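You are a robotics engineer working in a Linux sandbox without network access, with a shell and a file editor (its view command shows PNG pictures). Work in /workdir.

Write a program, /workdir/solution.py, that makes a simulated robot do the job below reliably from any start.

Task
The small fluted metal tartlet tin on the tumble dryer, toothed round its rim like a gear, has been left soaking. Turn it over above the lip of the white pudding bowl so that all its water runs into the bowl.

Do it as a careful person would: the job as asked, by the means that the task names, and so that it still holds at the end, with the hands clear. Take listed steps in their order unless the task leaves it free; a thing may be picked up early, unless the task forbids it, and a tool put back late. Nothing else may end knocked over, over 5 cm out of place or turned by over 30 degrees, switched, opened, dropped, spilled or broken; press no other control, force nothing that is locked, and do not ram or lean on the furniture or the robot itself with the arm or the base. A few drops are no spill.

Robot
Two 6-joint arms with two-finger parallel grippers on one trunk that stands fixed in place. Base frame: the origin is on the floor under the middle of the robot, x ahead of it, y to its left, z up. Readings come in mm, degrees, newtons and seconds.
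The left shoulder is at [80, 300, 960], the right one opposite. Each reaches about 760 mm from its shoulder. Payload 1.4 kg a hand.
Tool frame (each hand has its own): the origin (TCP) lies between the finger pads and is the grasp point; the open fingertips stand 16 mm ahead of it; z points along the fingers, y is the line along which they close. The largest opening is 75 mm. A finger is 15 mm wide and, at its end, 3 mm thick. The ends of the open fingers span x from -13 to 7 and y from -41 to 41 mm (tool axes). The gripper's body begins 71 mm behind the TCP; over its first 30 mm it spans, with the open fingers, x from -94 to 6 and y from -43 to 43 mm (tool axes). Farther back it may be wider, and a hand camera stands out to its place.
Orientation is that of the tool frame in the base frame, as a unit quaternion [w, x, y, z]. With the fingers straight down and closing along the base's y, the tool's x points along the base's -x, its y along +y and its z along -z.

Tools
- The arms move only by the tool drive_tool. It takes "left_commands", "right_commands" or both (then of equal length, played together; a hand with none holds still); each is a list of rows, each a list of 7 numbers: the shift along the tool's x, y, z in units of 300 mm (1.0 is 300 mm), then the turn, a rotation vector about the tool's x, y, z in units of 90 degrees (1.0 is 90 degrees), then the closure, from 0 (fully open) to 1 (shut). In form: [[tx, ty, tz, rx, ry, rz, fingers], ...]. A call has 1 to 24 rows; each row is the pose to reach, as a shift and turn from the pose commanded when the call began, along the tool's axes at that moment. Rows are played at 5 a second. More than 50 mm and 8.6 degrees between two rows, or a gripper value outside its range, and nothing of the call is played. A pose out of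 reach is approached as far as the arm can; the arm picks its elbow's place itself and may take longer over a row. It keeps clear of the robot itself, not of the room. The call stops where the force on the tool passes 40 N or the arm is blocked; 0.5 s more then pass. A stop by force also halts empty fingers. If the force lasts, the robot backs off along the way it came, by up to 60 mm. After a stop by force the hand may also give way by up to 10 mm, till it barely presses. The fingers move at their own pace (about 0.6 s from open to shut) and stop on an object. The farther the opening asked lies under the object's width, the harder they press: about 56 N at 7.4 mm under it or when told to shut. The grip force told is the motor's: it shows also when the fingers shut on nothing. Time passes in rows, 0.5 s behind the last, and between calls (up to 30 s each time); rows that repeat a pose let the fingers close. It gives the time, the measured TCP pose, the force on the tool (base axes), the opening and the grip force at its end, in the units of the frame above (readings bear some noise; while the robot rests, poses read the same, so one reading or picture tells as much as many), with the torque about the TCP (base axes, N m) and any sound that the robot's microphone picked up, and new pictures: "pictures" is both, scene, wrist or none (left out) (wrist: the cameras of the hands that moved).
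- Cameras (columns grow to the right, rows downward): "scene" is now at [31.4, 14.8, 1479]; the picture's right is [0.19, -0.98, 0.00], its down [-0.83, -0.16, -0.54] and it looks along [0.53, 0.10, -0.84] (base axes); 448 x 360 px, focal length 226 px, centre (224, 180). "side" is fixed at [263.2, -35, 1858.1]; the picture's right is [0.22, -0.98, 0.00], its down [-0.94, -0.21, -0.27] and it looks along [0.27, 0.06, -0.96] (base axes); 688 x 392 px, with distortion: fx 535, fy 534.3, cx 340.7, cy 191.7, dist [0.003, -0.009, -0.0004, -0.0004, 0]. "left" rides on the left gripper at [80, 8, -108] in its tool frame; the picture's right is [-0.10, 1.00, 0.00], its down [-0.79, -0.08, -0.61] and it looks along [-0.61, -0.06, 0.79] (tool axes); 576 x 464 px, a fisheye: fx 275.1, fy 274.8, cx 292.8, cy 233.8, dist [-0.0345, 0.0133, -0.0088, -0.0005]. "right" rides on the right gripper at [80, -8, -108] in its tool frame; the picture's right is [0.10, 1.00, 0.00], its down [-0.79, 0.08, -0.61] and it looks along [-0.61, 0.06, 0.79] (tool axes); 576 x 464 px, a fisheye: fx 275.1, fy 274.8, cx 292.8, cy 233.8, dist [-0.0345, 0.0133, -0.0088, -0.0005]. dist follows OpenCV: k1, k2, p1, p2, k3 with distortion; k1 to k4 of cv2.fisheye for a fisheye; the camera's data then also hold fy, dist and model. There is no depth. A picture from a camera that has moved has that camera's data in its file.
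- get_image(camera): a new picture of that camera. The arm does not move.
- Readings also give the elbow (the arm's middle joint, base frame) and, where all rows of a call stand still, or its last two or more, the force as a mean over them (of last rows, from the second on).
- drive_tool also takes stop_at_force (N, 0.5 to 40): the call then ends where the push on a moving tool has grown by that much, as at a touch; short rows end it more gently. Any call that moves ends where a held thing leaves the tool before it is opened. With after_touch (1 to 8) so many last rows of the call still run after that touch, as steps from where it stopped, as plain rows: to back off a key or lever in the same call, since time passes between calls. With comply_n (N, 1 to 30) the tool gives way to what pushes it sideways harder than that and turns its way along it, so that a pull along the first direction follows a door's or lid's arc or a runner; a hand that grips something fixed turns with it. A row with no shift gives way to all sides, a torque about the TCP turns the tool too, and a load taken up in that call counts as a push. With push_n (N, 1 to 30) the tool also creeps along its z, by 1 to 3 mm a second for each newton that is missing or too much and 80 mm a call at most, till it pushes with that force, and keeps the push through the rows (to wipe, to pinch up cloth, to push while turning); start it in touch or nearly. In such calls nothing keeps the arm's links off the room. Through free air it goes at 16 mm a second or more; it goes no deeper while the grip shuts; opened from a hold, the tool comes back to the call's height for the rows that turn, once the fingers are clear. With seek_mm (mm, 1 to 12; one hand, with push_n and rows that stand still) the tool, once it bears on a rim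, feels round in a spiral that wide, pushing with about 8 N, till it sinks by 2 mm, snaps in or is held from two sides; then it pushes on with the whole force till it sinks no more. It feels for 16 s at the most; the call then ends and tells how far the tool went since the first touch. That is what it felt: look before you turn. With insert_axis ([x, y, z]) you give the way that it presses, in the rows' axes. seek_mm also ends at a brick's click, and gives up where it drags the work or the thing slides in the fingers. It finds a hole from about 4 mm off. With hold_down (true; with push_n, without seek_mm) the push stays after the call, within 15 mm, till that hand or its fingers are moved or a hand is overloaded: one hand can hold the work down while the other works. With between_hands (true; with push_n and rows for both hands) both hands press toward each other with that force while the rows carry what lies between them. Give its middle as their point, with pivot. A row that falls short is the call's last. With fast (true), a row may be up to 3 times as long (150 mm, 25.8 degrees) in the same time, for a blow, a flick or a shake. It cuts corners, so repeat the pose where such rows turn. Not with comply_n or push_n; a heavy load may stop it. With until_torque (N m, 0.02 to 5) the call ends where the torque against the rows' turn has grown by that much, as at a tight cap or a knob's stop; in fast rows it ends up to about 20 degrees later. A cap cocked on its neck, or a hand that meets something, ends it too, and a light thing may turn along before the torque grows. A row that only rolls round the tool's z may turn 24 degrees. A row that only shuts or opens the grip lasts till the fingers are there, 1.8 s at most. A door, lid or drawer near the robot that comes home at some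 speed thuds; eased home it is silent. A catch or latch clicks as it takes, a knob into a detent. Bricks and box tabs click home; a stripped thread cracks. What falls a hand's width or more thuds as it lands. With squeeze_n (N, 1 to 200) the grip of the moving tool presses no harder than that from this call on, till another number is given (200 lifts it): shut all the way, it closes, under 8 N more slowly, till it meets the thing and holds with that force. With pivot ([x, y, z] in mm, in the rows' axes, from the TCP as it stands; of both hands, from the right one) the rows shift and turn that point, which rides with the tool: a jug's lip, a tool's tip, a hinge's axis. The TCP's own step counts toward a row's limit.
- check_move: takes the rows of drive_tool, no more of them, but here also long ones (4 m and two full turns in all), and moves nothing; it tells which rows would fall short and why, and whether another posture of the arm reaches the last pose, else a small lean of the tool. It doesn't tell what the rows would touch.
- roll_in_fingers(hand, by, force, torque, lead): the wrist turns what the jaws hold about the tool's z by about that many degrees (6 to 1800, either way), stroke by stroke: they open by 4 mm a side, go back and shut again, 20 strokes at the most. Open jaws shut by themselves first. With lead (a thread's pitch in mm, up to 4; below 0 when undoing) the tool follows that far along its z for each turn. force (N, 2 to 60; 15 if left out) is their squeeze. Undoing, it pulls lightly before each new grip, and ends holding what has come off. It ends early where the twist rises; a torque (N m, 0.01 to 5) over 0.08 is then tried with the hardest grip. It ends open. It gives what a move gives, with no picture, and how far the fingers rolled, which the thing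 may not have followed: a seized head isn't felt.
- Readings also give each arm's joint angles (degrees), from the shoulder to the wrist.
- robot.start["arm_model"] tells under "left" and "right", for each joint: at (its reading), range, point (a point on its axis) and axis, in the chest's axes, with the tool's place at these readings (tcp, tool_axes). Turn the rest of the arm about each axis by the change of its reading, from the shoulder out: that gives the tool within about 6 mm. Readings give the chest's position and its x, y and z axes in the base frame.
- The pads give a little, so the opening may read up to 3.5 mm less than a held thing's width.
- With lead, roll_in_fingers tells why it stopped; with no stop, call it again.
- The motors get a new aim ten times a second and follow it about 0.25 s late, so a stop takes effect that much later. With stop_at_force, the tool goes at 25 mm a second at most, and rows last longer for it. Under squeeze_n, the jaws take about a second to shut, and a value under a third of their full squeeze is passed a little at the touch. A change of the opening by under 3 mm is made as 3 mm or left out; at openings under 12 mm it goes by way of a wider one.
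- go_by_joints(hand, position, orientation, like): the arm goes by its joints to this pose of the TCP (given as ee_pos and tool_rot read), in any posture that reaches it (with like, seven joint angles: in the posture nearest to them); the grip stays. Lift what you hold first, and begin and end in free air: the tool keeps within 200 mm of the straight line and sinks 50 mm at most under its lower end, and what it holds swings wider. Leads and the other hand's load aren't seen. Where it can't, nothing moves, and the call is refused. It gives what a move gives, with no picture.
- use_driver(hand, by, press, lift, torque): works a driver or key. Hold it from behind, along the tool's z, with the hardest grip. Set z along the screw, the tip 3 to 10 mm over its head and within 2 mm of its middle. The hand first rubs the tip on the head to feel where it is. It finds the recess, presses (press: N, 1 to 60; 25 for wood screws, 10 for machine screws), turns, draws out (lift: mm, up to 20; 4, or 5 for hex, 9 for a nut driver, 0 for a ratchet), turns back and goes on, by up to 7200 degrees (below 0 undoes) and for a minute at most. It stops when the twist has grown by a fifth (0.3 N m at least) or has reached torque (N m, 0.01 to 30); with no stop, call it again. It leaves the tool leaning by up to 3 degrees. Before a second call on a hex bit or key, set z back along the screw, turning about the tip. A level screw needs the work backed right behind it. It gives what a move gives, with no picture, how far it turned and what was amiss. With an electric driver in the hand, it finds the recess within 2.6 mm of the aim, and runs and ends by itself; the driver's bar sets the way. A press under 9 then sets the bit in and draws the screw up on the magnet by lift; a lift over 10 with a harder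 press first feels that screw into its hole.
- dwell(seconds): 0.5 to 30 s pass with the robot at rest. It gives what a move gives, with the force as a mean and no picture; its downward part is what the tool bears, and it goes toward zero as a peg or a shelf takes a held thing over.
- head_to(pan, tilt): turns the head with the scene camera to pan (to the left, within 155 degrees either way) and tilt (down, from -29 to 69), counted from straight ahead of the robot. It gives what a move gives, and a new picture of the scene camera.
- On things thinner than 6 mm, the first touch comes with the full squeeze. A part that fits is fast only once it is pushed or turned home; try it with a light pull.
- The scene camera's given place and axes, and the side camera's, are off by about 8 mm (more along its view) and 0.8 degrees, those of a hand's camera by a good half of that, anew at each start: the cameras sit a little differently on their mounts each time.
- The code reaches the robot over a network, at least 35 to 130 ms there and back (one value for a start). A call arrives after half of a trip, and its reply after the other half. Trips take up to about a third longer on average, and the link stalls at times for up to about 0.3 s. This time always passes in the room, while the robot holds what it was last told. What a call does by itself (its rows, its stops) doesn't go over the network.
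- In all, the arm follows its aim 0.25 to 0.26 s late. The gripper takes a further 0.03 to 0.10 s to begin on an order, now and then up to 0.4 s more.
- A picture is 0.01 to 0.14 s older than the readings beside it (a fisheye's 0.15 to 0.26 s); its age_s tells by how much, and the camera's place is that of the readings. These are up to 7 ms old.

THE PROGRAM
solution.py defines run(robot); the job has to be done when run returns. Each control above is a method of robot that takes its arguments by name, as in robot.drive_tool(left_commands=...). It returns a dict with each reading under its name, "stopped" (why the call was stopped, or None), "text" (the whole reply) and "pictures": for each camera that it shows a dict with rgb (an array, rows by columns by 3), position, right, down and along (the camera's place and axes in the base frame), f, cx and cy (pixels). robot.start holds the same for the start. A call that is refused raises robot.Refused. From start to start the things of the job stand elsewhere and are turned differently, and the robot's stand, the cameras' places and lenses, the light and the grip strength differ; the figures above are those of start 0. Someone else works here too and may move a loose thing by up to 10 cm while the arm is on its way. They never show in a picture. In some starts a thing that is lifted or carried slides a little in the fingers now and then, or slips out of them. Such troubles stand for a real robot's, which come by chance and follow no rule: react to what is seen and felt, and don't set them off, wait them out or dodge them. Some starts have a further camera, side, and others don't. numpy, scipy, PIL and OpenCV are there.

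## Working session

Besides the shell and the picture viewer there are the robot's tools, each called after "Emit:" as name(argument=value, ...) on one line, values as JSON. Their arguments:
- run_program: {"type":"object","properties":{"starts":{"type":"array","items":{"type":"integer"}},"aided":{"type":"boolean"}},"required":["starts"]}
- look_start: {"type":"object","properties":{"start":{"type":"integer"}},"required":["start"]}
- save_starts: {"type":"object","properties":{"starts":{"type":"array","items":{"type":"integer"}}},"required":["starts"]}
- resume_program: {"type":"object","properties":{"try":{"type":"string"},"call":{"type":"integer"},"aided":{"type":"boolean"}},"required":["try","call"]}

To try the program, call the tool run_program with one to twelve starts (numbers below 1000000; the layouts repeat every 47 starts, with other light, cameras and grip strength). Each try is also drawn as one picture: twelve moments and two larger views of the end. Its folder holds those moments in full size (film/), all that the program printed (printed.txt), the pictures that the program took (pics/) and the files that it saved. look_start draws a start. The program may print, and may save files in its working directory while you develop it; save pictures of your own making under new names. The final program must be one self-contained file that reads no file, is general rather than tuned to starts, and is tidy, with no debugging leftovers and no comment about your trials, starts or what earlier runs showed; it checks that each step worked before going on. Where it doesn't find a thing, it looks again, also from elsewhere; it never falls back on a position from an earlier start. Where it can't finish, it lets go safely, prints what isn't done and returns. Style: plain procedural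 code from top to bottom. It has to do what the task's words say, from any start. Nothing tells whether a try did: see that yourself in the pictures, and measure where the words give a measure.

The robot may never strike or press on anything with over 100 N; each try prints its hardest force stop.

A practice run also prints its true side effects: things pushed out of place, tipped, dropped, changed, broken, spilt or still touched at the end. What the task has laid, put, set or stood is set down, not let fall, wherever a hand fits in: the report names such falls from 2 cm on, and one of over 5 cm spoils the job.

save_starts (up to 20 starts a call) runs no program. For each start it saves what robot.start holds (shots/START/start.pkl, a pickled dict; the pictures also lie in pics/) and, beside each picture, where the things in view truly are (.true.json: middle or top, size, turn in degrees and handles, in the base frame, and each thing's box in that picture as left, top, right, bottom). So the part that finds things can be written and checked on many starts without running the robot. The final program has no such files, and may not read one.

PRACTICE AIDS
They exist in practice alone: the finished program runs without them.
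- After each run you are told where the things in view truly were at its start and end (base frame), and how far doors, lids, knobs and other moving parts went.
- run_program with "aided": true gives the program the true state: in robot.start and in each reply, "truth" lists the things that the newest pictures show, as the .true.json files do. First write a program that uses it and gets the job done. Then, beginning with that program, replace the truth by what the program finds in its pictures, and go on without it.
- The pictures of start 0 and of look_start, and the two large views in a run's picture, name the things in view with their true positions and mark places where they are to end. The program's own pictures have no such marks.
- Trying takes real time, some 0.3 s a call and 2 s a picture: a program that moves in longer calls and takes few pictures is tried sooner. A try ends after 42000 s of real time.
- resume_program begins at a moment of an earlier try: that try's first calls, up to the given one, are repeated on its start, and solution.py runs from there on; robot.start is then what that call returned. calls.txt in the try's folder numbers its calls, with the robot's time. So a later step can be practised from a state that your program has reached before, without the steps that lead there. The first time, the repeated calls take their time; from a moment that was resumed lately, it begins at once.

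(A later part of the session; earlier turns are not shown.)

Emit:
run_program(starts=[103,104,105,107,108,109,110,111,112,113,114,115], aided=true)

```text
start 103: the program ran to its end; ended at 116 s after 83 calls; force stops 0; side effects: tartlet tin tipped; spilled 25 ml or g; something was spilt; picture: runs/016_start103/film.png
truly, at the start (base frame, mm): tartlet tin middle [715.0, 84.0, 863.0], turned 160.0 degrees; pudding bowl middle [784.0, -85.0, 880.0], turned -70.0 degrees; tumble dryer start button middle [344.0, -285.0, 760.0], slid to -0.0 (shut 0.0, open 2.0); washing machine start button middle [364.0, 345.0, 760.0], slid to -0.0 (shut 0.0, open 2.0); tumble dryer power button middle [344.0, -180.0, 760.0], slid to -0.0 (shut 0.0, open 2.0); tumble dryer water tank middle [418.0, 158.0, 768.0], slid to 0.0 (shut 0.0, open 200.0); washing machine power button middle [364.0, 450.0, 760.0], slid to -0.0 (shut 0.0, open 2.0); sock middle [619.0, 448.0, 855.0], its own corners (two of the hem, then the upper outer ends) [[476.0, 577.0, 859.0], [553.0, 386.0, 852.0], [800.0, 363.0, 853.0], [799.0, 443.0, 855.0]], the middle of its top edge [571.0, 468.0, 852.0], 100% lying open; tumble dryer program dial middle [336.0, -25.0, 776.0], turned to -0.0 degrees (shut 0.0, open 315.0); washing machine program dial middle [356.0, 605.0, 776.0], turned to -0.0 degrees (shut 0.0, open 315.0)
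truly, at the end (base frame, mm): tartlet tin middle [-250.0, -81.0, 23.0], turned -47.0 degrees; pudding bowl middle [784.0, -85.0, 880.0], turned -70.0 degrees; sock middle [619.0, 448.0, 855.0], its own corners (two of the hem, then the upper outer ends) [[476.0, 577.0, 859.0], [553.0, 386.0, 852.0], [800.0, 363.0, 853.0], [799.0, 443.0, 855.0]], the middle of its top edge [571.0, 468.0, 852.0], 100% lying open; washing machine program dial middle [356.0, 605.0, 776.0], turned to -0.0 degrees (shut 0.0, open 315.0); tumble dryer water tank middle [418.0, 158.0, 768.0], slid to 0.0 (shut 0.0, open 200.0); sock middle [619.0, 718.0, 855.0], its own corners (two of the hem, then the upper outer ends) [[476.0, 847.0, 859.0], [553.0, 656.0, 852.0], [800.0, 633.0, 853.0], [799.0, 713.0, 855.0]], the middle of its top edge [571.0, 738.0, 852.0], 100% lying open
truly, parts that move: tumble dryer start button slides from 0 (shut) to 2 (open) mm: -0 at the start, -0 to -0 on the way, -0 at the end; washing machine start button slides from 0 (shut) to 2 (open) mm: -0 at the start, -0 to -0 on the way, -0 at the end; tumble dryer power button slides from 0 (shut) to 2 (open) mm: -0 at the start, -0 to -0 on the way, -0 at the end; tumble dryer water tank slides from 0 (shut) to 200 (open) mm: 0 at the start, 0 to 0 on the way, 0 at the end; washing machine power button slides from 0 (shut) to 2 (open) mm: -0 at the start, -0 to -0 on the way, -0 at the end; tumble dryer program dial turns from 0 (shut) to 315 (open) degrees: -0 at the start, -0 to -0 on the way, 0 at the end; washing machine program dial turns from 0 (shut) to 315 (open) degrees: -0 at the start, -0 to -0 on the way, -0 at the end; tumble dryer door turns from 0 (shut) to 130 (open) degrees: 0 at the start,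 0 to 0 on the way, 0 at the end
Trouble: the tin slipped out of the fingers
Not done

start 104: the program ran to its end; ended at 179 s after 120 calls; force stops 0; side effects: none; picture: runs/016_start104/film.png
truly, at the start (base frame, mm): tartlet tin middle [632.0, 83.0, 863.0], turned -32.0 degrees; pudding bowl middle [733.0, -151.0, 880.0], turned 37.0 degrees; washing machine start button middle [314.0, 345.0, 760.0], slid to -0.0 (shut 0.0, open 2.0); tumble dryer water tank middle [368.0, 158.0, 768.0], slid to 0.0 (shut 0.0, open 200.0); washing machine power button middle [314.0, 450.0, 760.0], slid to -0.0 (shut 0.0, open 2.0); sock middle [569.0, 448.0, 855.0], its own corners (two of the hem, then the upper outer ends) [[426.0, 577.0, 859.0], [503.0, 386.0, 852.0], [750.0, 363.0, 853.0], [749.0, 443.0, 855.0]], the middle of its top edge [521.0, 468.0, 852.0], 100% lying open; tumble dryer program dial middle [286.0, -25.0, 776.0], turned to -0.0 degrees (shut 0.0, open 315.0); washing machine program dial middle [306.0, 605.0, 776.0], turned to -0.0 degrees (shut 0.0, open 315.0); egg cup middle [812.0, 150.0, 877.0], turned -180.0 degrees; sock middle [569.0, 718.0, 855.0], its own corners (two of the hem, then the upper outer ends) [[426.0, 847.0, 859.0], [503.0, 656.0, 852.0], [750.0, 633.0, 853.0], [749.0, 713.0, 855.0]], the middle of its top edge [521.0, 738.0, 852.0], 100% lying open
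truly, at the end (base frame, mm): tartlet tin middle [356.0, -48.0, 863.0], turned -32.0 degrees; pudding bowl middle [733.0, -151.0, 880.0], turned 37.0 degrees; sock middle [569.0, 448.0, 855.0], its own corners (two of the hem, then the upper outer ends) [[426.0, 577.0, 859.0], [503.0, 386.0, 852.0], [750.0, 363.0, 853.0], [749.0, 443.0, 855.0]], the middle of its top edge [521.0, 468.0, 852.0], 100% lying open; washing machine program dial middle [306.0, 605.0, 776.0], turned to -0.0 degrees (shut 0.0, open 315.0); tumble dryer water tank middle [368.0, 158.0, 768.0], slid to 0.0 (shut 0.0, open 200.0); sock middle [569.0, 718.0, 855.0], its own corners (two of the hem, then the upper outer ends) [[426.0, 847.0, 859.0], [503.0, 656.0, 852.0], [750.0, 633.0, 853.0], [749.0, 713.0, 855.0]], the middle of its top edge [521.0, 738.0, 852.0], 100% lying open
truly, parts that move: washing machine start button slides from 0 (shut) to 2 (open) mm: -0 at the start, -0 to -0 on the way, -0 at the end; tumble dryer water tank slides from 0 (shut) to 200 (open) mm: 0 at the start, 0 to 0 on the way, 0 at the end; washing machine power button slides from 0 (shut) to 2 (open) mm: -0 at the start, -0 to -0 on the way, -0 at the end; tumble dryer program dial turns from 0 (shut) to 315 (open) degrees: -0 at the start, -0 to -0 on the way, -0 at the end; washing machine program dial turns from 0 (shut) to 315 (open) degrees: -0 at the start, -0 to -0 on the way, -0 at the end; tumble dryer door turns from 0 (shut) to 130 (open) degrees: 0 at the start, 0 to 0 on the way, 0 at the end
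Done.

start 105: the program ran to its end; ended at 110 s after 73 calls; force stops 0; side effects: none; picture: runs/016_start105/film.png
truly, at the start (base frame, mm): tartlet tin middle [440.0, 33.0, 863.0], turned -137.0 degrees; pudding bowl middle [477.0, -213.0, 880.0], turned -10.0 degrees; washing machine start button middle [364.0, 295.0, 760.0], slid to -0.0 (shut 0.0, open 2.0); tumble dryer start button middle [344.0, -335.0, 760.0], slid to -0.0 (shut 0.0, open 2.0); tumble dryer power button middle [344.0, -230.0, 760.0], slid to -0.0 (shut 0.0, open 2.0); washing machine power button middle [364.0, 400.0, 760.0], slid to -0.0 (shut 0.0, open 2.0); tumble dryer water tank middle [418.0, 108.0, 768.0], slid to 0.0 (shut 0.0, open 200.0); sock middle [619.0, 398.0, 855.0], its own corners (two of the hem, then the upper outer ends) [[476.0, 527.0, 859.0], [553.0, 336.0, 852.0], [800.0, 313.0, 853.0], [799.0, 393.0, 855.0]], the middle of its top edge [571.0, 418.0, 852.0], 100% lying open; tumble dryer program dial middle [336.0, -75.0, 776.0], turned to -0.0 degrees (shut 0.0, open 315.0); washing machine program dial middle [356.0, 555.0, 776.0], turned to -0.0 degrees (shut 0.0, open 315.0); egg cup middle [731.0, 100.0, 877.0], turned -180.0 degrees; sock middle [619.0, 668.0, 855.0], its own corners (two of the hem, then the upper outer ends) [[476.0, 797.0, 859.0], [553.0, 606.0, 852.0], [800.0, 583.0, 853.0], [799.0, 663.0, 855.0]], the middle of its top edge [571.0, 688.0, 852.0], 100% lying open
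truly, at the end (base frame, mm): tartlet tin middle [443.0, 36.0, 863.0], turned -137.0 degrees; pudding bowl middle [477.0, -213.0, 880.0], turned -10.0 degrees; washing machine power button middle [364.0, 400.0, 760.0], slid to -0.0 (shut 0.0, open 2.0); sock middle [619.0, 398.0, 855.0], its own corners (two of the hem, then the upper outer ends) [[476.0, 527.0, 859.0], [553.0, 336.0, 852.0], [800.0, 313.0, 853.0], [799.0, 393.0, 855.0]], the middle of its top edge [571.0, 418.0, 852.0], 100% lying open; washing machine start button middle [364.0, 295.0, 760.0], slid to -0.0 (shut 0.0, open 2.0); washing machine program dial middle [356.0, 555.0, 776.0], turned to -0.0 degrees (shut 0.0, open 315.0); tumble dryer power button middle [344.0, -230.0, 760.0], slid to -0.0 (shut 0.0, open 2.0); sock middle [619.0, 668.0, 855.0], its own corners (two of the hem, then the upper outer ends) [[476.0, 797.0, 859.0], [553.0, 606.0, 852.0], [800.0, 583.0, 853.0], [799.0, 663.0, 855.0]], the middle of its top edge [571.0, 688.0, 852.0], 100% lying open; tumble dryer water tank middle [418.0, 108.0, 768.0], slid to 0.0 (shut 0.0, open 200.0); tumble dryer program dial middle [336.0, -75.0, 776.0], turned to -0.0 degrees (shut 0.0, open 315.0); washing machine soap drawer middle [447.0, 736.0, 770.0], slid to 0.0 (shut 0.0, open 200.0)
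truly, parts that move: washing machine start button slides from 0 (shut) to 2 (open) mm: -0 at the start, -0 to -0 on the way, -0 at the end; tumble dryer start button slides from 0 (shut) to 2 (open) mm: -0 at the start, -0 to -0 on the way, -0 at the end; tumble dryer power button slides from 0 (shut) to 2 (open) mm: -0 at the start, -0 to -0 on the way, -0 at the end; washing machine power button slides from 0 (shut) to 2 (open) mm: -0 at the start, -0 to -0 on the way, -0 at the end; tumble dryer water tank slides from 0 (shut) to 200 (open) mm: 0 at the start, 0 to 0 on the way, 0 at the end; tumble dryer program dial turns from 0 (shut) to 315 (open) degrees: -0 at the start, -0 to -0 on the way, -0 at the end; washing machine program dial turns from 0 (shut) to 315 (open) degrees: -0 at the start, -0 to -0 on the way, -0 at the end; washing machine soap drawer slides from 0 (shut) to 200 (open) mm: 0 at the start, 0 to 0 on the way, 0 at the end
Done.

start 107: the program ran to its end; ended at 152 s after 108 calls; force stops 0; side effects: none; picture: runs/016_start107/film.png
truly, at the start (base frame, mm): tartlet tin middle [525.0, 76.0, 863.0], turned 65.0 degrees; pudding bowl middle [703.0, -21.0, 880.0], turned -26.0 degrees; tumble dryer start button middle [394.0, -285.0, 760.0], slid to -0.0 (shut 0.0, open 2.0); washing machine start button middle [414.0, 345.0, 760.0], slid to -0.0 (shut 0.0, open 2.0); tumble dryer power button middle [394.0, -180.0, 760.0], slid to -0.0 (shut 0.0, open 2.0); tumble dryer water tank middle [468.0, 158.0, 768.0], slid to 0.0 (shut 0.0, open 200.0); washing machine power button middle [414.0, 450.0, 760.0], slid to -0.0 (shut 0.0, open 2.0); tumble dryer program dial middle [386.0, -25.0, 776.0], turned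 to -0.0 degrees (shut 0.0, open 315.0); sock middle [669.0, 448.0, 855.0], its own corners (two of the hem, then the upper outer ends) [[526.0, 577.0, 859.0], [603.0, 386.0, 852.0], [850.0, 363.0, 853.0], [849.0, 443.0, 855.0]], the middle of its top edge [621.0, 468.0, 852.0], 100% lying open; washing machine program dial middle [406.0, 605.0, 776.0], turned to -0.0 degrees (shut 0.0, open 315.0); egg cup middle [792.0, 150.0, 877.0], turned -180.0 degrees
truly, at the end (base frame, mm): tartlet tin middle [464.0, 69.0, 863.0], turned 61.0 degrees; pudding bowl middle [703.0, -21.0, 880.0], turned -26.0 degrees; washing machine start button middle [414.0, 345.0, 760.0], slid to -0.0 (shut 0.0, open 2.0); washing machine power button middle [414.0, 450.0, 760.0], slid to -0.0 (shut 0.0, open 2.0); tumble dryer start button middle [394.0, -285.0, 760.0], slid to -0.0 (shut 0.0, open 2.0); sock middle [669.0, 448.0, 855.0], its own corners (two of the hem, then the upper outer ends) [[526.0, 577.0, 859.0], [603.0, 386.0, 852.0], [850.0, 363.0, 853.0], [849.0, 443.0, 855.0]], the middle of its top edge [621.0, 468.0, 852.0], 100% lying open; washing machine program dial middle [406.0, 605.0, 776.0], turned to -0.0 degrees (shut 0.0, open 315.0); tumble dryer power button middle [394.0, -180.0, 760.0], slid to -0.0 (shut 0.0, open 2.0); tumble dryer water tank middle [468.0, 158.0, 768.0], slid to 0.0 (shut 0.0, open 200.0)
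truly, parts that move: tumble dryer start button slides from 0 (shut) to 2 (open) mm: -0 at the start, -0 to -0 on the way, -0 at the end; washing machine start button slides from 0 (shut) to 2 (open) mm: -0 at the start, -0 to -0 on the way, -0 at the end; tumble dryer power button slides from 0 (shut) to 2 (open) mm: -0 at the start, -0 to -0 on the way, -0 at the end; tumble dryer water tank slides from 0 (shut) to 200 (open) mm: 0 at the start, 0 to 0 on the way, 0 at the end; washing machine power button slides from 0 (shut) to 2 (open) mm: -0 at the start, -0 to -0 on the way, -0 at the end; tumble dryer program dial turns from 0 (shut) to 315 (open) degrees: -0 at the start, -0 to -0 on the way, -0 at the end; washing machine program dial turns from 0 (shut) to 315 (open) degrees: -0 at the start, -0 to -0 on the way, -0 at the end; tumble dryer door turns from 0 (shut) to 130 (open) degrees: 0 at the start, 0 to 0 on the way, 0 at the end
Done.

start 108: the program ran to its end; ended at 205 s after 144 calls; force stops 0; side effects: spilled 24 ml or g; something was spilt; picture: runs/016_start108/film.png
truly, at the start (base frame, mm): tartlet tin middle [608.0, 48.0, 863.0], turned 20.0 degrees; pudding bowl middle [600.0, -255.0, 880.0], turned 40.0 degrees; washing machine start button middle [414.0, 295.0, 760.0], slid to -0.0 (shut 0.0, open 2.0); tumble dryer start button middle [394.0, -335.0, 760.0], slid to -0.0 (shut 0.0, open 2.0); tumble dryer power button middle [394.0, -230.0, 760.0], slid to -0.0 (shut 0.0, open 2.0); washing machine power button middle [414.0, 400.0, 760.0], slid to -0.0 (shut 0.0, open 2.0); tumble dryer water tank middle [468.0, 108.0, 768.0], slid to 0.0 (shut 0.0, open 200.0); tumble dryer program dial middle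 [386.0, -75.0, 776.0], turned to -0.0 degrees (shut 0.0, open 315.0); washing machine program dial middle [406.0, 555.0, 776.0], turned to -0.0 degrees (shut 0.0, open 315.0); sock middle [669.0, 398.0, 855.0], its own corners (two of the hem, then the upper outer ends) [[526.0, 527.0, 859.0], [603.0, 336.0, 852.0], [850.0, 313.0, 853.0], [849.0, 393.0, 855.0]], the middle of its top edge [621.0, 418.0, 852.0], 100% lying open; egg cup middle [720.0, 139.0, 877.0], turned -180.0 degrees
truly, at the end (base frame, mm): tartlet tin middle [533.0, 62.0, 863.0], turned -24.0 degrees; pudding bowl middle [600.0, -255.0, 880.0], turned 40.0 degrees; washing machine power button middle [414.0, 400.0, 760.0], slid to -0.0 (shut 0.0, open 2.0); tumble dryer start button middle [394.0, -335.0, 760.0], slid to -0.0 (shut 0.0, open 2.0); washing machine start button middle [414.0, 295.0, 760.0], slid to -0.0 (shut 0.0, open 2.0); washing machine program dial middle [406.0, 555.0, 776.0], turned to -0.0 degrees (shut 0.0, open 315.0); sock middle [669.0, 398.0, 855.0], its own corners (two of the hem, then the upper outer ends) [[526.0, 527.0, 859.0], [603.0, 336.0, 852.0], [850.0, 313.0, 853.0], [849.0, 393.0, 855.0]], the middle of its top edge [621.0, 418.0, 852.0], 100% lying open; tumble dryer water tank middle [468.0, 108.0, 768.0], slid to 0.0 (shut 0.0, open 200.0); tumble dryer program dial middle [386.0, -75.0, 776.0], turned to -0.0 degrees (shut 0.0, open 315.0); sock middle [669.0, 668.0, 855.0], its own corners (two of the hem, then the upper outer ends) [[526.0, 797.0, 859.0], [603.0, 606.0, 852.0], [850.0, 583.0, 853.0], [849.0, 663.0, 855.0]], the middle of its top edge [621.0, 688.0, 852.0], 100% lying open
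truly, parts that move: washing machine start button slides from 0 (shut) to 2 (open) mm: -0 at the start, -0 to -0 on the way, -0 at the end; tumble dryer start button slides from 0 (shut) to 2 (open) mm: -0 at the start, -0 to -0 on the way, -0 at the end; tumble dryer power button slides from 0 (shut) to 2 (open) mm: -0 at the start, -0 to -0 on the way, -0 at the end; washing machine power button slides from 0 (shut) to 2 (open) mm: -0 at the start, -0 to -0 on the way, -0 at the end; tumble dryer water tank slides from 0 (shut) to 200 (open) mm: 0 at the start, 0 to 0 on the way, 0 at the end; tumble dryer program dial turns from 0 (shut) to 315 (open) degrees: -0 at the start, -0 to -0 on the way, -0 at the end; washing machine program dial turns from 0 (shut) to 315 (open) degrees: -0 at the start, -0 to -0 on the way, -0 at the end
Trouble: the tin slipped out of the fingers
Trouble: the tin hangs by the very fingertips
Done.

start 109: the program ran to its end; ended at 176 s after 115 calls; force stops 0; side effects: none; picture: runs/016_start109/film.png
truly, at the start (base frame, mm): tartlet tin middle [634.0, 141.0, 863.0], turned 104.0 degrees; pudding bowl middle [731.0, -83.0, 880.0], turned -115.0 degrees; tumble dryer start button middle [344.0, -235.0, 760.0], slid to -0.0 (shut 0.0, open 2.0); tumble dryer water tank middle [418.0, 208.0, 768.0], slid to 0.0 (shut 0.0, open 200.0); washing machine start button middle [364.0, 395.0, 760.0], slid to -0.0 (shut 0.0, open 2.0); tumble dryer power button middle [344.0, -130.0, 760.0], slid to -0.0 (shut 0.0, open 2.0); washing machine power button middle [364.0, 500.0, 760.0], slid to -0.0 (shut 0.0, open 2.0); sock middle [619.0, 498.0, 855.0], its own corners (two of the hem, then the upper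 outer ends) [[476.0, 627.0, 859.0], [553.0, 436.0, 852.0], [800.0, 413.0, 853.0], [799.0, 493.0, 855.0]], the middle of its top edge [571.0, 518.0, 852.0], 100% lying open; tumble dryer program dial middle [336.0, 25.0, 776.0], turned to -0.0 degrees (shut 0.0, open 315.0); egg cup middle [747.0, 200.0, 877.0], turned -180.0 degrees; washing machine program dial middle [356.0, 655.0, 776.0], turned to -0.0 degrees (shut 0.0, open 315.0)
truly, at the end (base frame, mm): tartlet tin middle [417.0, -81.0, 863.0], turned 79.0 degrees; pudding bowl middle [731.0, -83.0, 880.0], turned -115.0 degrees; sock middle [619.0, 498.0, 855.0], its own corners (two of the hem, then the upper outer ends) [[476.0, 627.0, 859.0], [553.0, 436.0, 852.0], [800.0, 413.0, 853.0], [799.0, 493.0, 855.0]], the middle of its top edge [571.0, 518.0, 852.0], 100% lying open; tumble dryer water tank middle [418.0, 208.0, 768.0], slid to 0.0 (shut 0.0, open 200.0); washing machine program dial middle [356.0, 655.0, 776.0], turned to -0.0 degrees (shut 0.0, open 315.0); egg cup middle [747.0, 200.0, 877.0], turned -180.0 degrees
truly, parts that move: tumble dryer start button slides from 0 (shut) to 2 (open) mm: -0 at the start, -0 to -0 on the way, -0 at the end; tumble dryer water tank slides from 0 (shut) to 200 (open) mm: 0 at the start, 0 to 0 on the way, 0 at the end; washing machine start button slides from 0 (shut) to 2 (open) mm: -0 at the start, -0 to -0 on the way, -0 at the end; tumble dryer power button slides from 0 (shut) to 2 (open) mm: -0 at the start, -0 to -0 on the way, -0 at the end; washing machine power button slides from 0 (shut) to 2 (open) mm: -0 at the start, -0 to -0 on the way, -0 at the end; tumble dryer program dial turns from 0 (shut) to 315 (open) degrees: -0 at the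 start, -0 to -0 on the way, -0 at the end; washing machine program dial turns from 0 (shut) to 315 (open) degrees: -0 at the start, -0 to -0 on the way, -0 at the end; tumble dryer door turns from 0 (shut) to 130 (open) degrees: 0 at the start, 0 to 0 on the way, 0 at the end
Done.

start 110: the program ran to its end; ended at 108 s after 72 calls; force stops 0; side effects: none; picture: runs/016_start110/film.png
truly, at the start (base frame, mm): tartlet tin middle [581.0, 148.0, 863.0], turned 121.0 degrees; pudding bowl middle [469.0, -126.0, 880.0], turned -76.0 degrees; tumble dryer start button middle [344.0, -285.0, 760.0], slid to -0.0 (shut 0.0, open 2.0); washing machine start button middle [364.0, 345.0, 760.0], slid to -0.0 (shut 0.0, open 2.0); tumble dryer power button middle [344.0, -180.0, 760.0], slid to -0.0 (shut 0.0, open 2.0); tumble dryer water tank middle [418.0, 158.0, 768.0], slid to 0.0 (shut 0.0, open 200.0); washing machine power button middle [364.0, 450.0, 760.0], slid to -0.0 (shut 0.0, open 2.0); sock middle [619.0, 448.0, 855.0], its own corners (two of the hem, then the upper outer ends) [[476.0, 577.0, 859.0], [553.0, 386.0, 852.0], [800.0, 363.0, 853.0], [799.0, 443.0, 855.0]], the middle of its top edge [571.0, 468.0, 852.0], 100% lying open; egg cup middle [670.0, 243.0, 877.0], turned -180.0 degrees; tumble dryer program dial middle [336.0, -25.0, 776.0], turned to -0.0 degrees (shut 0.0, open 315.0); washing machine program dial middle [356.0, 605.0, 776.0], turned to -0.0 degrees (shut 0.0, open 315.0)
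truly, at the end (base frame, mm): tartlet tin middle [582.0, 149.0, 863.0], turned 105.0 degrees; pudding bowl middle [469.0, -126.0, 880.0], turned -76.0 degrees; washing machine start button middle [364.0, 345.0, 760.0], slid to -0.0 (shut 0.0, open 2.0); washing machine power button middle [364.0, 450.0, 760.0], slid to -0.0 (shut 0.0, open 2.0); sock middle [619.0, 448.0, 855.0], its own corners (two of the hem, then the upper outer ends) [[476.0, 577.0, 859.0], [553.0, 386.0, 852.0], [800.0, 363.0, 853.0], [799.0, 443.0, 855.0]], the middle of its top edge [571.0, 468.0, 852.0], 100% lying open; washing machine program dial middle [356.0, 605.0, 776.0], turned to -0.0 degrees (shut 0.0, open 315.0); egg cup middle [670.0, 243.0, 877.0], turned -180.0 degrees; tumble dryer water tank middle [418.0, 158.0, 768.0], slid to 0.0 (shut 0.0, open 200.0); sock middle [619.0, 718.0, 855.0], its own corners (two of the hem, then the upper outer ends) [[476.0, 847.0, 859.0], [553.0, 656.0, 852.0], [800.0, 633.0, 853.0], [799.0, 713.0, 855.0]], the middle of its top edge [571.0, 738.0, 852.0], 100% lying open
truly, parts that move: tumble dryer start button slides from 0 (shut) to 2 (open) mm: -0 at the start, -0 to -0 on the way, -0 at the end; washing machine start button slides from 0 (shut) to 2 (open) mm: -0 at the start, -0 to -0 on the way, -0 at the end; tumble dryer power button slides from 0 (shut) to 2 (open) mm: -0 at the start, -0 to -0 on the way, -0 at the end; tumble dryer water tank slides from 0 (shut) to 200 (open) mm: 0 at the start, 0 to 0 on the way, 0 at the end; washing machine power button slides from 0 (shut) to 2 (open) mm: -0 at the start, -0 to -0 on the way, -0 at the end; tumble dryer program dial turns from 0 (shut) to 315 (open) degrees: -0 at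 the start, -0 to -0 on the way, -0 at the end; washing machine program dial turns from 0 (shut) to 315 (open) degrees: -0 at the start, -0 to -0 on the way, -0 at the end
Done.

start 111: the program ran to its end; ended at 120 s after 82 calls; force stops 0; side effects: none; picture: runs/016_start111/film.png
truly, at the start (base frame, mm): tartlet tin middle [578.0, 134.0, 863.0], turned -110.0 degrees; pudding bowl middle [585.0, -16.0, 880.0], turned 111.0 degrees; tumble dryer start button middle [344.0, -285.0, 760.0], slid to -0.0 (shut 0.0, open 2.0); washing machine start button middle [364.0, 345.0, 760.0], slid to -0.0 (shut 0.0, open 2.0); tumble dryer power button middle [344.0, -180.0, 760.0], slid to -0.0 (shut 0.0, open 2.0); tumble dryer water tank middle [418.0, 158.0, 768.0], slid to 0.0 (shut 0.0, open 200.0); washing machine power button middle [364.0, 450.0, 760.0], slid to -0.0 (shut 0.0, open 2.0); sock middle [619.0, 448.0, 855.0], its own corners (two of the hem, then the upper outer ends) [[476.0, 577.0, 859.0], [553.0, 386.0, 852.0], [800.0, 363.0, 853.0], [799.0, 443.0, 855.0]], the middle of its top edge [571.0, 468.0, 852.0], 100% lying open; tumble dryer program dial middle [336.0, -25.0, 776.0], turned to -0.0 degrees (shut 0.0, open 315.0); washing machine program dial middle [356.0, 605.0, 776.0], turned to -0.0 degrees (shut 0.0, open 315.0); egg cup middle [817.0, 150.0, 877.0], turned -180.0 degrees
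truly, at the end (base frame, mm): tartlet tin middle [596.0, 138.0, 863.0], turned -141.0 degrees; pudding bowl middle [585.0, -16.0, 880.0], turned 111.0 degrees; sock middle [619.0, 448.0, 855.0], its own corners (two of the hem, then the upper outer ends) [[476.0, 577.0, 859.0], [553.0, 386.0, 852.0], [800.0, 363.0, 853.0], [799.0, 443.0, 855.0]], the middle of its top edge [571.0, 468.0, 852.0], 100% lying open; tumble dryer start button middle [344.0, -285.0, 760.0], slid to -0.0 (shut 0.0, open 2.0); washing machine program dial middle [356.0, 605.0, 776.0], turned to -0.0 degrees (shut 0.0, open 315.0); tumble dryer water tank middle [418.0, 158.0, 768.0], slid to 0.0 (shut 0.0, open 200.0); sock middle [619.0, 718.0, 855.0], its own corners (two of the hem, then the upper outer ends) [[476.0, 847.0, 859.0], [553.0, 656.0, 852.0], [800.0, 633.0, 853.0], [799.0, 713.0, 855.0]], the middle of its top edge [571.0, 738.0, 852.0], 100% lying open
truly, parts that move: tumble dryer start button slides from 0 (shut) to 2 (open) mm: -0 at the start, -0 to -0 on the way, -0 at the end; washing machine start button slides from 0 (shut) to 2 (open) mm: -0 at the start, -0 to -0 on the way, -0 at the end; tumble dryer power button slides from 0 (shut) to 2 (open) mm: -0 at the start, -0 to -0 on the way, -0 at the end; tumble dryer water tank slides from 0 (shut) to 200 (open) mm: 0 at the start, 0 to 0 on the way, 0 at the end; washing machine power button slides from 0 (shut) to 2 (open) mm: -0 at the start, -0 to -0 on the way, -0 at the end; tumble dryer program dial turns from 0 (shut) to 315 (open) degrees: -0 at the start, -0 to -0 on the way, -0 at the end; washing machine program dial turns from 0 (shut) to 315 (open) degrees: -0 at the start, -0 to -0 on the way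, -0 at the end
Done.

start 112: the program ran to its end; ended at 121 s after 80 calls; force stops 0; side effects: none; picture: runs/016_start112/film.png
truly, at the start (base frame, mm): tartlet tin middle [518.0, 52.0, 863.0], turned -80.0 degrees; pudding bowl middle [636.0, -146.0, 880.0], turned -164.0 degrees; tumble dryer start button middle [344.0, -285.0, 760.0], slid to -0.0 (shut 0.0, open 2.0); washing machine start button middle [364.0, 345.0, 760.0], slid to -0.0 (shut 0.0, open 2.0); tumble dryer power button middle [344.0, -180.0, 760.0], slid to -0.0 (shut 0.0, open 2.0); tumble dryer water tank middle [418.0, 158.0, 768.0], slid to 0.0 (shut 0.0, open 200.0); washing machine power button middle [364.0, 450.0, 760.0], slid to -0.0 (shut 0.0, open 2.0); sock middle [619.0, 448.0, 855.0], its own corners (two of the hem, then the upper outer ends) [[476.0, 577.0, 859.0], [553.0, 386.0, 852.0], [800.0, 363.0, 853.0], [799.0, 443.0, 855.0]], the middle of its top edge [571.0, 468.0, 852.0], 100% lying open; tumble dryer program dial middle [336.0, -25.0, 776.0], turned to -0.0 degrees (shut 0.0, open 315.0); washing machine program dial middle [356.0, 605.0, 776.0], turned to -0.0 degrees (shut 0.0, open 315.0)
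truly, at the end (base frame, mm): tartlet tin middle [519.0, 53.0, 863.0], turned -81.0 degrees; pudding bowl middle [636.0, -146.0, 880.0], turned -164.0 degrees; washing machine power button middle [364.0, 450.0, 760.0], slid to -0.0 (shut 0.0, open 2.0); washing machine start button middle [364.0, 345.0, 760.0], slid to -0.0 (shut 0.0, open 2.0); sock middle [619.0, 448.0, 855.0], its own corners (two of the hem, then the upper outer ends) [[476.0, 577.0, 859.0], [553.0, 386.0, 852.0], [800.0, 363.0, 853.0], [799.0, 443.0, 855.0]], the middle of its top edge [571.0, 468.0, 852.0], 100% lying open; tumble dryer start button middle [344.0, -285.0, 760.0], slid to -0.0 (shut 0.0, open 2.0); washing machine program dial middle [356.0, 605.0, 776.0], turned to -0.0 degrees (shut 0.0, open 315.0); tumble dryer water tank middle [418.0, 158.0, 768.0], slid to 0.0 (shut 0.0, open 200.0); sock middle [619.0, 718.0, 855.0], its own corners (two of the hem, then the upper outer ends) [[476.0, 847.0, 859.0], [553.0, 656.0, 852.0], [800.0, 633.0, 853.0], [799.0, 713.0, 855.0]], the middle of its top edge [571.0, 738.0, 852.0], 100% lying open
truly, parts that move: tumble dryer start button slides from 0 (shut) to 2 (open) mm: -0 at the start, -0 to -0 on the way, -0 at the end; washing machine start button slides from 0 (shut) to 2 (open) mm: -0 at the start, -0 to -0 on the way, -0 at the end; tumble dryer power button slides from 0 (shut) to 2 (open) mm: -0 at the start, -0 to -0 on the way, -0 at the end; tumble dryer water tank slides from 0 (shut) to 200 (open) mm: 0 at the start, 0 to 0 on the way, 0 at the end; washing machine power button slides from 0 (shut) to 2 (open) mm: -0 at the start, -0 to -0 on the way, -0 at the end; tumble dryer program dial turns from 0 (shut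) to 315 (open) degrees: -0 at the start, -0 to -0 on the way, -0 at the end; washing machine program dial turns from 0 (shut) to 315 (open) degrees: -0 at the start, -0 to -0 on the way, -0 at the end
Done.

start 113: the program ran to its end; ended at 104 s after 73 calls; force stops 0; side effects: none; picture: runs/016_start113/film.png
truly, at the start (base frame, mm): tartlet tin middle [465.0, -4.0, 863.0], turned -93.0 degrees; pudding bowl middle [613.0, -96.0, 880.0], turned -80.0 degrees; tumble dryer start button middle [394.0, -235.0, 760.0], slid to -0.0 (shut 0.0, open 2.0); washing machine start button middle [414.0, 395.0, 760.0], slid to -0.0 (shut 0.0, open 2.0); tumble dryer water tank middle [468.0, 208.0, 768.0], slid to 0.0 (shut 0.0, open 200.0); tumble dryer power button middle [394.0, -130.0, 760.0], slid to -0.0 (shut 0.0, open 2.0); washing machine power button middle [414.0, 500.0, 760.0], slid to -0.0 (shut 0.0, open 2.0); tumble dryer program dial middle [386.0, 25.0, 776.0], turned to -0.0 degrees (shut 0.0, open 315.0); sock middle [669.0, 498.0, 855.0], its own corners (two of the hem, then the upper outer ends) [[526.0, 627.0, 859.0], [603.0, 436.0, 852.0], [850.0, 413.0, 853.0], [849.0, 493.0, 855.0]], the middle of its top edge [621.0, 518.0, 852.0], 100% lying open; washing machine program dial middle [406.0, 655.0, 776.0], turned to -0.0 degrees (shut 0.0, open 315.0); egg cup middle [720.0, 57.0, 877.0], turned -180.0 degrees
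truly, at the end (base frame, mm): tartlet tin middle [467.0, -1.0, 863.0], turned -85.0 degrees; pudding bowl middle [613.0, -96.0, 880.0], turned -80.0 degrees; washing machine start button middle [414.0, 395.0, 760.0], slid to -0.0 (shut 0.0, open 2.0); washing machine power button middle [414.0, 500.0, 760.0], slid to -0.0 (shut 0.0, open 2.0); tumble dryer start button middle [394.0, -235.0, 760.0], slid to -0.0 (shut 0.0, open 2.0); tumble dryer water tank middle [468.0, 208.0, 768.0], slid to 0.0 (shut 0.0, open 200.0); sock middle [669.0, 498.0, 855.0], its own corners (two of the hem, then the upper outer ends) [[526.0, 627.0, 859.0], [603.0, 436.0, 852.0], [850.0, 413.0, 853.0], [849.0, 493.0, 855.0]], the middle of its top edge [621.0, 518.0, 852.0], 100% lying open; washing machine program dial middle [406.0, 655.0, 776.0], turned to -0.0 degrees (shut 0.0, open 315.0); tumble dryer power button middle [394.0, -130.0, 760.0], slid to -0.0 (shut 0.0, open 2.0)
truly, parts that move: tumble dryer start button slides from 0 (shut) to 2 (open) mm: -0 at the start, -0 to -0 on the way, -0 at the end; washing machine start button slides from 0 (shut) to 2 (open) mm: -0 at the start, -0 to -0 on the way, -0 at the end; tumble dryer water tank slides from 0 (shut) to 200 (open) mm: 0 at the start, 0 to 0 on the way, 0 at the end; tumble dryer power button slides from 0 (shut) to 2 (open) mm: -0 at the start, -0 to -0 on the way, -0 at the end; washing machine power button slides from 0 (shut) to 2 (open) mm: -0 at the start, -0 to -0 on the way, -0 at the end; tumble dryer program dial turns from 0 (shut) to 315 (open) degrees: -0 at the start, -0 to -0 on the way, -0 at the end; washing machine program dial turns from 0 (shut) to 315 (open) degrees: -0 at the start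, -0 to -0 on the way, -0 at the end; tumble dryer door turns from 0 (shut) to 130 (open) degrees: 0 at the start, 0 to 0 on the way, 0 at the end
Done.

start 114: the program ran to its end; ended at 204 s after 116 calls; force stops 0; side effects: none; picture: runs/016_start114/film.png
truly, at the start (base frame, mm): tartlet tin middle [443.0, 184.0, 863.0], turned 44.0 degrees; pudding bowl middle [560.0, -268.0, 880.0], turned 96.0 degrees; washing machine start button middle [414.0, 295.0, 760.0], slid to -0.0 (shut 0.0, open 2.0); tumble dryer start button middle [394.0, -335.0, 760.0], slid to -0.0 (shut 0.0, open 2.0); tumble dryer power button middle [394.0, -230.0, 760.0], slid to -0.0 (shut 0.0, open 2.0); washing machine power button middle [414.0, 400.0, 760.0], slid to -0.0 (shut 0.0, open 2.0); tumble dryer water tank middle [468.0, 108.0, 768.0], slid to 0.0 (shut 0.0, open 200.0); tumble dryer program dial middle [386.0, -75.0, 776.0], turned to -0.0 degrees (shut 0.0, open 315.0); washing machine program dial middle [406.0, 555.0, 776.0], turned to -0.0 degrees (shut 0.0, open 315.0); sock middle [669.0, 398.0, 855.0], its own corners (two of the hem, then the upper outer ends) [[526.0, 527.0, 859.0], [603.0, 336.0, 852.0], [850.0, 313.0, 853.0], [849.0, 393.0, 855.0]], the middle of its top edge [621.0, 418.0, 852.0], 100% lying open; egg cup middle [673.0, 100.0, 877.0], turned -180.0 degrees
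truly, at the end (base frame, mm): tartlet tin middle [442.0, 184.0, 863.0], turned 43.0 degrees; pudding bowl middle [560.0, -268.0, 880.0], turned 96.0 degrees; tumble dryer start button middle [394.0, -335.0, 760.0], slid to -0.0 (shut 0.0, open 2.0); washing machine power button middle [414.0, 400.0, 760.0], slid to -0.0 (shut 0.0, open 2.0); tumble dryer power button middle [394.0, -230.0, 760.0], slid to -0.0 (shut 0.0, open 2.0); washing machine start button middle [414.0, 295.0, 760.0], slid to -0.0 (shut 0.0, open 2.0); washing machine program dial middle [406.0, 555.0, 776.0], turned to -0.0 degrees (shut 0.0, open 315.0); sock middle [669.0, 398.0, 855.0], its own corners (two of the hem, then the upper outer ends) [[526.0, 527.0, 859.0], [603.0, 336.0, 852.0], [850.0, 313.0, 853.0], [849.0, 393.0, 855.0]], the middle of its top edge [621.0, 418.0, 852.0], 100% lying open; tumble dryer program dial middle [386.0, -75.0, 776.0], turned to -0.0 degrees (shut 0.0, open 315.0); tumble dryer water tank middle [468.0, 108.0, 768.0], slid to 0.0 (shut 0.0, open 200.0); sock middle [669.0, 668.0, 855.0], its own corners (two of the hem, then the upper outer ends) [[526.0, 797.0, 859.0], [603.0, 606.0, 852.0], [850.0, 583.0, 853.0], [849.0, 663.0, 855.0]], the middle of its top edge [621.0, 688.0, 852.0], 100% lying open; egg cup middle [673.0, 100.0, 877.0], turned -180.0 degrees
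truly, parts that move: washing machine start button slides from 0 (shut) to 2 (open) mm: -0 at the start, -0 to -0 on the way, -0 at the end; tumble dryer start button slides from 0 (shut) to 2 (open) mm: -0 at the start, -0 to -0 on the way, -0 at the end; tumble dryer power button slides from 0 (shut) to 2 (open) mm: -0 at the start, -0 to -0 on the way, -0 at the end; washing machine power button slides from 0 (shut) to 2 (open) mm: -0 at the start, -0 to -0 on the way, -0 at the end; tumble dryer water tank slides from 0 (shut) to 200 (open) mm: 0 at the start, 0 to 0 on the way, 0 at the end; tumble dryer program dial turns from 0 (shut) to 315 (open) degrees: -0 at the start, -0 to -0 on the way, -0 at the end; washing machine program dial turns from 0 (shut) to 315 (open) degrees: -0 at the start, -0 to -0 on the way, -0 at the end
Trouble: the tin isn't where it was seen
Trouble: the tin isn't where it was seen
Trouble: the tin isn't where it was seen
Trouble: the tin isn't where it was seen
Trouble: the tin isn't where it was seen
Trouble: the tin isn't where it was seen
Not done

start 115: the program ran to its end; ended at 119 s after 77 calls; force stops 0; side effects: spilled 10 ml or g; something was spilt; picture: runs/016_start115/film.png
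truly, at the start (base frame, mm): tartlet tin middle [626.0, 222.0, 863.0], turned 92.0 degrees; pudding bowl middle [497.0, -30.0, 880.0], turned 20.0 degrees; tumble dryer start button middle [394.0, -285.0, 760.0], slid to -0.0 (shut 0.0, open 2.0); washing machine start button middle [414.0, 345.0, 760.0], slid to -0.0 (shut 0.0, open 2.0); tumble dryer power button middle [394.0, -180.0, 760.0], slid to -0.0 (shut 0.0, open 2.0); washing machine power button middle [414.0, 450.0, 760.0], slid to -0.0 (shut 0.0, open 2.0); tumble dryer water tank middle [468.0, 158.0, 768.0], slid to 0.0 (shut 0.0, open 200.0); tumble dryer program dial middle [386.0, -25.0, 776.0], turned to -0.0 degrees (shut 0.0, open 315.0); sock middle [669.0, 448.0, 855.0], its own corners (two of the hem, then the upper outer ends) [[526.0, 577.0, 859.0], [603.0, 386.0, 852.0], [850.0, 363.0, 853.0], [849.0, 443.0, 855.0]], the middle of its top edge [621.0, 468.0, 852.0], 100% lying open; washing machine program dial middle [406.0, 605.0, 776.0], turned to -0.0 degrees (shut 0.0, open 315.0); egg cup middle [720.0, 254.0, 877.0], turned -180.0 degrees
truly, at the end (base frame, mm): tartlet tin middle [623.0, 222.0, 863.0], turned 110.0 degrees; pudding bowl middle [497.0, -30.0, 880.0], turned 20.0 degrees; washing machine power button middle [414.0, 450.0, 760.0], slid to -0.0 (shut 0.0, open 2.0); washing machine start button middle [414.0, 345.0, 760.0], slid to -0.0 (shut 0.0, open 2.0); tumble dryer start button middle [394.0, -285.0, 760.0], slid to -0.0 (shut 0.0, open 2.0); sock middle [669.0, 448.0, 855.0], its own corners (two of the hem, then the upper outer ends) [[526.0, 577.0, 859.0], [603.0, 386.0, 852.0], [850.0, 363.0, 853.0], [849.0, 443.0, 855.0]], the middle of its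 top edge [621.0, 468.0, 852.0], 100% lying open; washing machine program dial middle [406.0, 605.0, 776.0], turned to -0.0 degrees (shut 0.0, open 315.0); tumble dryer power button middle [394.0, -180.0, 760.0], slid to -0.0 (shut 0.0, open 2.0); tumble dryer water tank middle [468.0, 158.0, 768.0], slid to 0.0 (shut 0.0, open 200.0); egg cup middle [720.0, 254.0, 877.0], turned 180.0 degrees
truly, parts that move: tumble dryer start button slides from 0 (shut) to 2 (open) mm: -0 at the start, -0 to -0 on the way, -0 at the end; washing machine start button slides from 0 (shut) to 2 (open) mm: -0 at the start, -0 to -0 on the way, -0 at the end; tumble dryer power button slides from 0 (shut) to 2 (open) mm: -0 at the start, -0 to -0 on the way, -0 at the end; washing machine power button slides from 0 (shut) to 2 (open) mm: -0 at the start, -0 to -0 on the way, -0 at the end; tumble dryer water tank slides from 0 (shut) to 200 (open) mm: 0 at the start, 0 to 0 on the way, 0 at the end; tumble dryer program dial turns from 0 (shut) to 315 (open) degrees: -0 at the start, -0 to -0 on the way, -0 at the end; washing machine program dial turns from 0 (shut) to 315 (open) degrees: -0 at the start, -0 to -0 on the way, -0 at the end
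Done.
```

```bash
cd /workdir; for s in 103 108; do echo == $s; cut -c1-150 runs/016_start$s/notes.txt | head -24; done; cat t10.py
```

```text
== 103
10 survey (array([704.,  72.]), array([772., -96.]), array([344., 252.]), 198)
10 plan 188.61 left -19.5 35 [399.  -88.  874.3]
16 see confirm_tin tin d [ 12.6  18.  -13. ] turn [ 3.   2.7 -0. ] 0.99
21 survey (array([704.,  72.]), array([772., -96.]), array([344., 252.]), 196)
21 plan 253.61 left -18.07 31 [399.  -88.  874.3]
28 see confirm_tin tin d [-0.6 -0.6  3.4] turn [0.3 0.2 0. ] 0.93
28 plan 253.61 left -18.16 31 [399.  -88.  874.3]
32 see approach tin d [-0.9  2.1 -2. ] turn [ 0.1 -0.   0. ] 1.0
38 see approach tin d [ 1.5  1.8 -0.5] turn [-0.7 -0.9  0. ] 1.0
43 see approach tin d [-0.1  1.2  0.7] turn [-1.1 -2.3  0. ] 1.0
46 miss [-0.2  1.3 -1.8]
52 see check_hold tin d [-0.5  1.9  0.8] turn [-0.1 -1.9 -0. ] 0.88
52 hold [-1.5  0.   5.7] [ 5.4 -1.7 -1.7] 56.1
72 down [31.3 28.6 25.7 22.5 18.9 15.8 13.9 10.   6.7  4.4  1.9  0.3 -0.2 -0.1]
82 survey (array([408., -88.]), array([772., -96.]), array([344., 252.]), 198)
82 plan 94.0 right 21.35 16 None
86 see confirm_tin tin d [ 6.3 14.9 11.1] turn [ 2.9 -0.7  0. ] 0.73
86 plan 94.0 right 22.17 16 None
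91 see approach tin d [-7.  -3.2  4.7] turn [-1.7  0.1  0. ] 0.91
96 miss [-0.3  0.4 -0.9]
102 see check_hold tin d [ 3.8  1.3 -0. ] turn [-3.9 -1.  -0. ] 1.0
102 hold [-7.  -0.1 10. ] [10.8  4.3  3.8] 55.9
105 STOPPED ['handle_tin', 'reach_bowl', 'carry', 'rise', 'trim', 'glide', 'drive'] stopped in row 9 (right hand): the held thing left the tool; the c
107 TEXT heard: thud, thud
== 108
10 survey (array([596.,  48.]), array([ 588., -264.]), array([380., 216.]), 213)
10 plan 0.0 right 32.99 40 None
15 see confirm_tin tin d [15.  -1.1  0. ] turn [-1.2  0.7  0. ] 0.81
15 plan 0.0 right 32.29 40 None
19 see approach tin d [-0.  -3.6  0.1] turn [-0.3 -0.8  0. ] 0.94
21 see approach tin d [-3.7 -0.  -0.6] turn [0.2 4.7 0. ] 0.8
24 see approach tin d [ 0.3 -0.2  1.3] turn [-1.5  0.1  0. ] 0.98
24 miss [ 0.9 -0.8 -0.1]
32 see check_hold tin d [ 4.9  2.5 -0.4] turn [ 0.2 -1.3 -0. ] 0.99
32 hold [-5.   0.3  6.8] [ 7.   4.8 -0.5] 56.2
34 STOPPED ['handle_tin', 'reach_bowl', 'carry', 'rise', 'trim', 'glide', 'drive'] stopped in row 5 (right hand): the held thing left the tool; the co
43 survey (array([520.,  64.]), array([ 588., -264.]), array([380., 216.]), 207)
43 plan 0.0 right 37.38 40 None
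48 see confirm_tin tin d [ 3.4  6.8 -1.5] turn [-0.7 -1.6 -0. ] 0.77
48 plan 0.0 right 37.95 40 None
55 see approach tin d [ 0.6 -3.6  1.3] turn [ 1.3  0.4 -0. ] 0.88
58 see approach tin d [-4.5 -4.3  0.7] turn [-0.5  0.7 -0. ] 0.87
61 see approach tin d [ 0.7 -1.6  0.9] turn [-0.2  1.1  0. ] 0.93
62 miss [ 0.5 -0.4 -0.4]
68 see check_hold tin d [11.3  9.  -0.4] turn [1.2 2.6 0. ] 0.99
68 hold [-11.8   0.4  13.8] [14.  11.5 -0.1] 55.9
83 down [31.9 30.  28.1 24.2 22.7 18.9 15.6 13.4  9.6  6.8  4.4  1.2 -1.  -1.5 -1.8]
94 survey (array([520.,  60.]), array([ 588., -264.]), array([380., 216.]), 210)
94 plan 0.0 right 37.07 40 None
# in-hand pose of the tin (truth, in reading tool frame) while gripping
import pickle,sys,glob,numpy as np
from lib0 import *
np.set_printoptions(precision=0,suppress=True,linewidth=200)
for d in sorted(glob.glob('runs/'+sys.argv[1]+'*')):
    L=pickle.load(open(d+'/log.pkl','rb')); print(d); last=None; out=[]
    for n,st,k,r in L:
        if n!='drive_tool': continue
        h='right' if 'right_commands' in k else 'left'
        T=thing(r,'tartlet tin')
        if k[h+'_commands'][-1][6]<1 or not T: last=None; continue
        m,M=np.array(r[h+'_ee_pos']),q2R(r[h+'_tool_rot']); v=M.T@(np.array(T['centre'])-m); g=r[h+'_finger_gap']
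        if last is None or np.linalg.norm(v-last[0])>3 or abs(g-last[1])>0.5:
            out.append('%.0f%s %s %s g%.1f t%d'%(r['time'],h[0],st[0][:5],v,g,T['tilt'])); last=(v,g)
    print(' | '.join(out))
```

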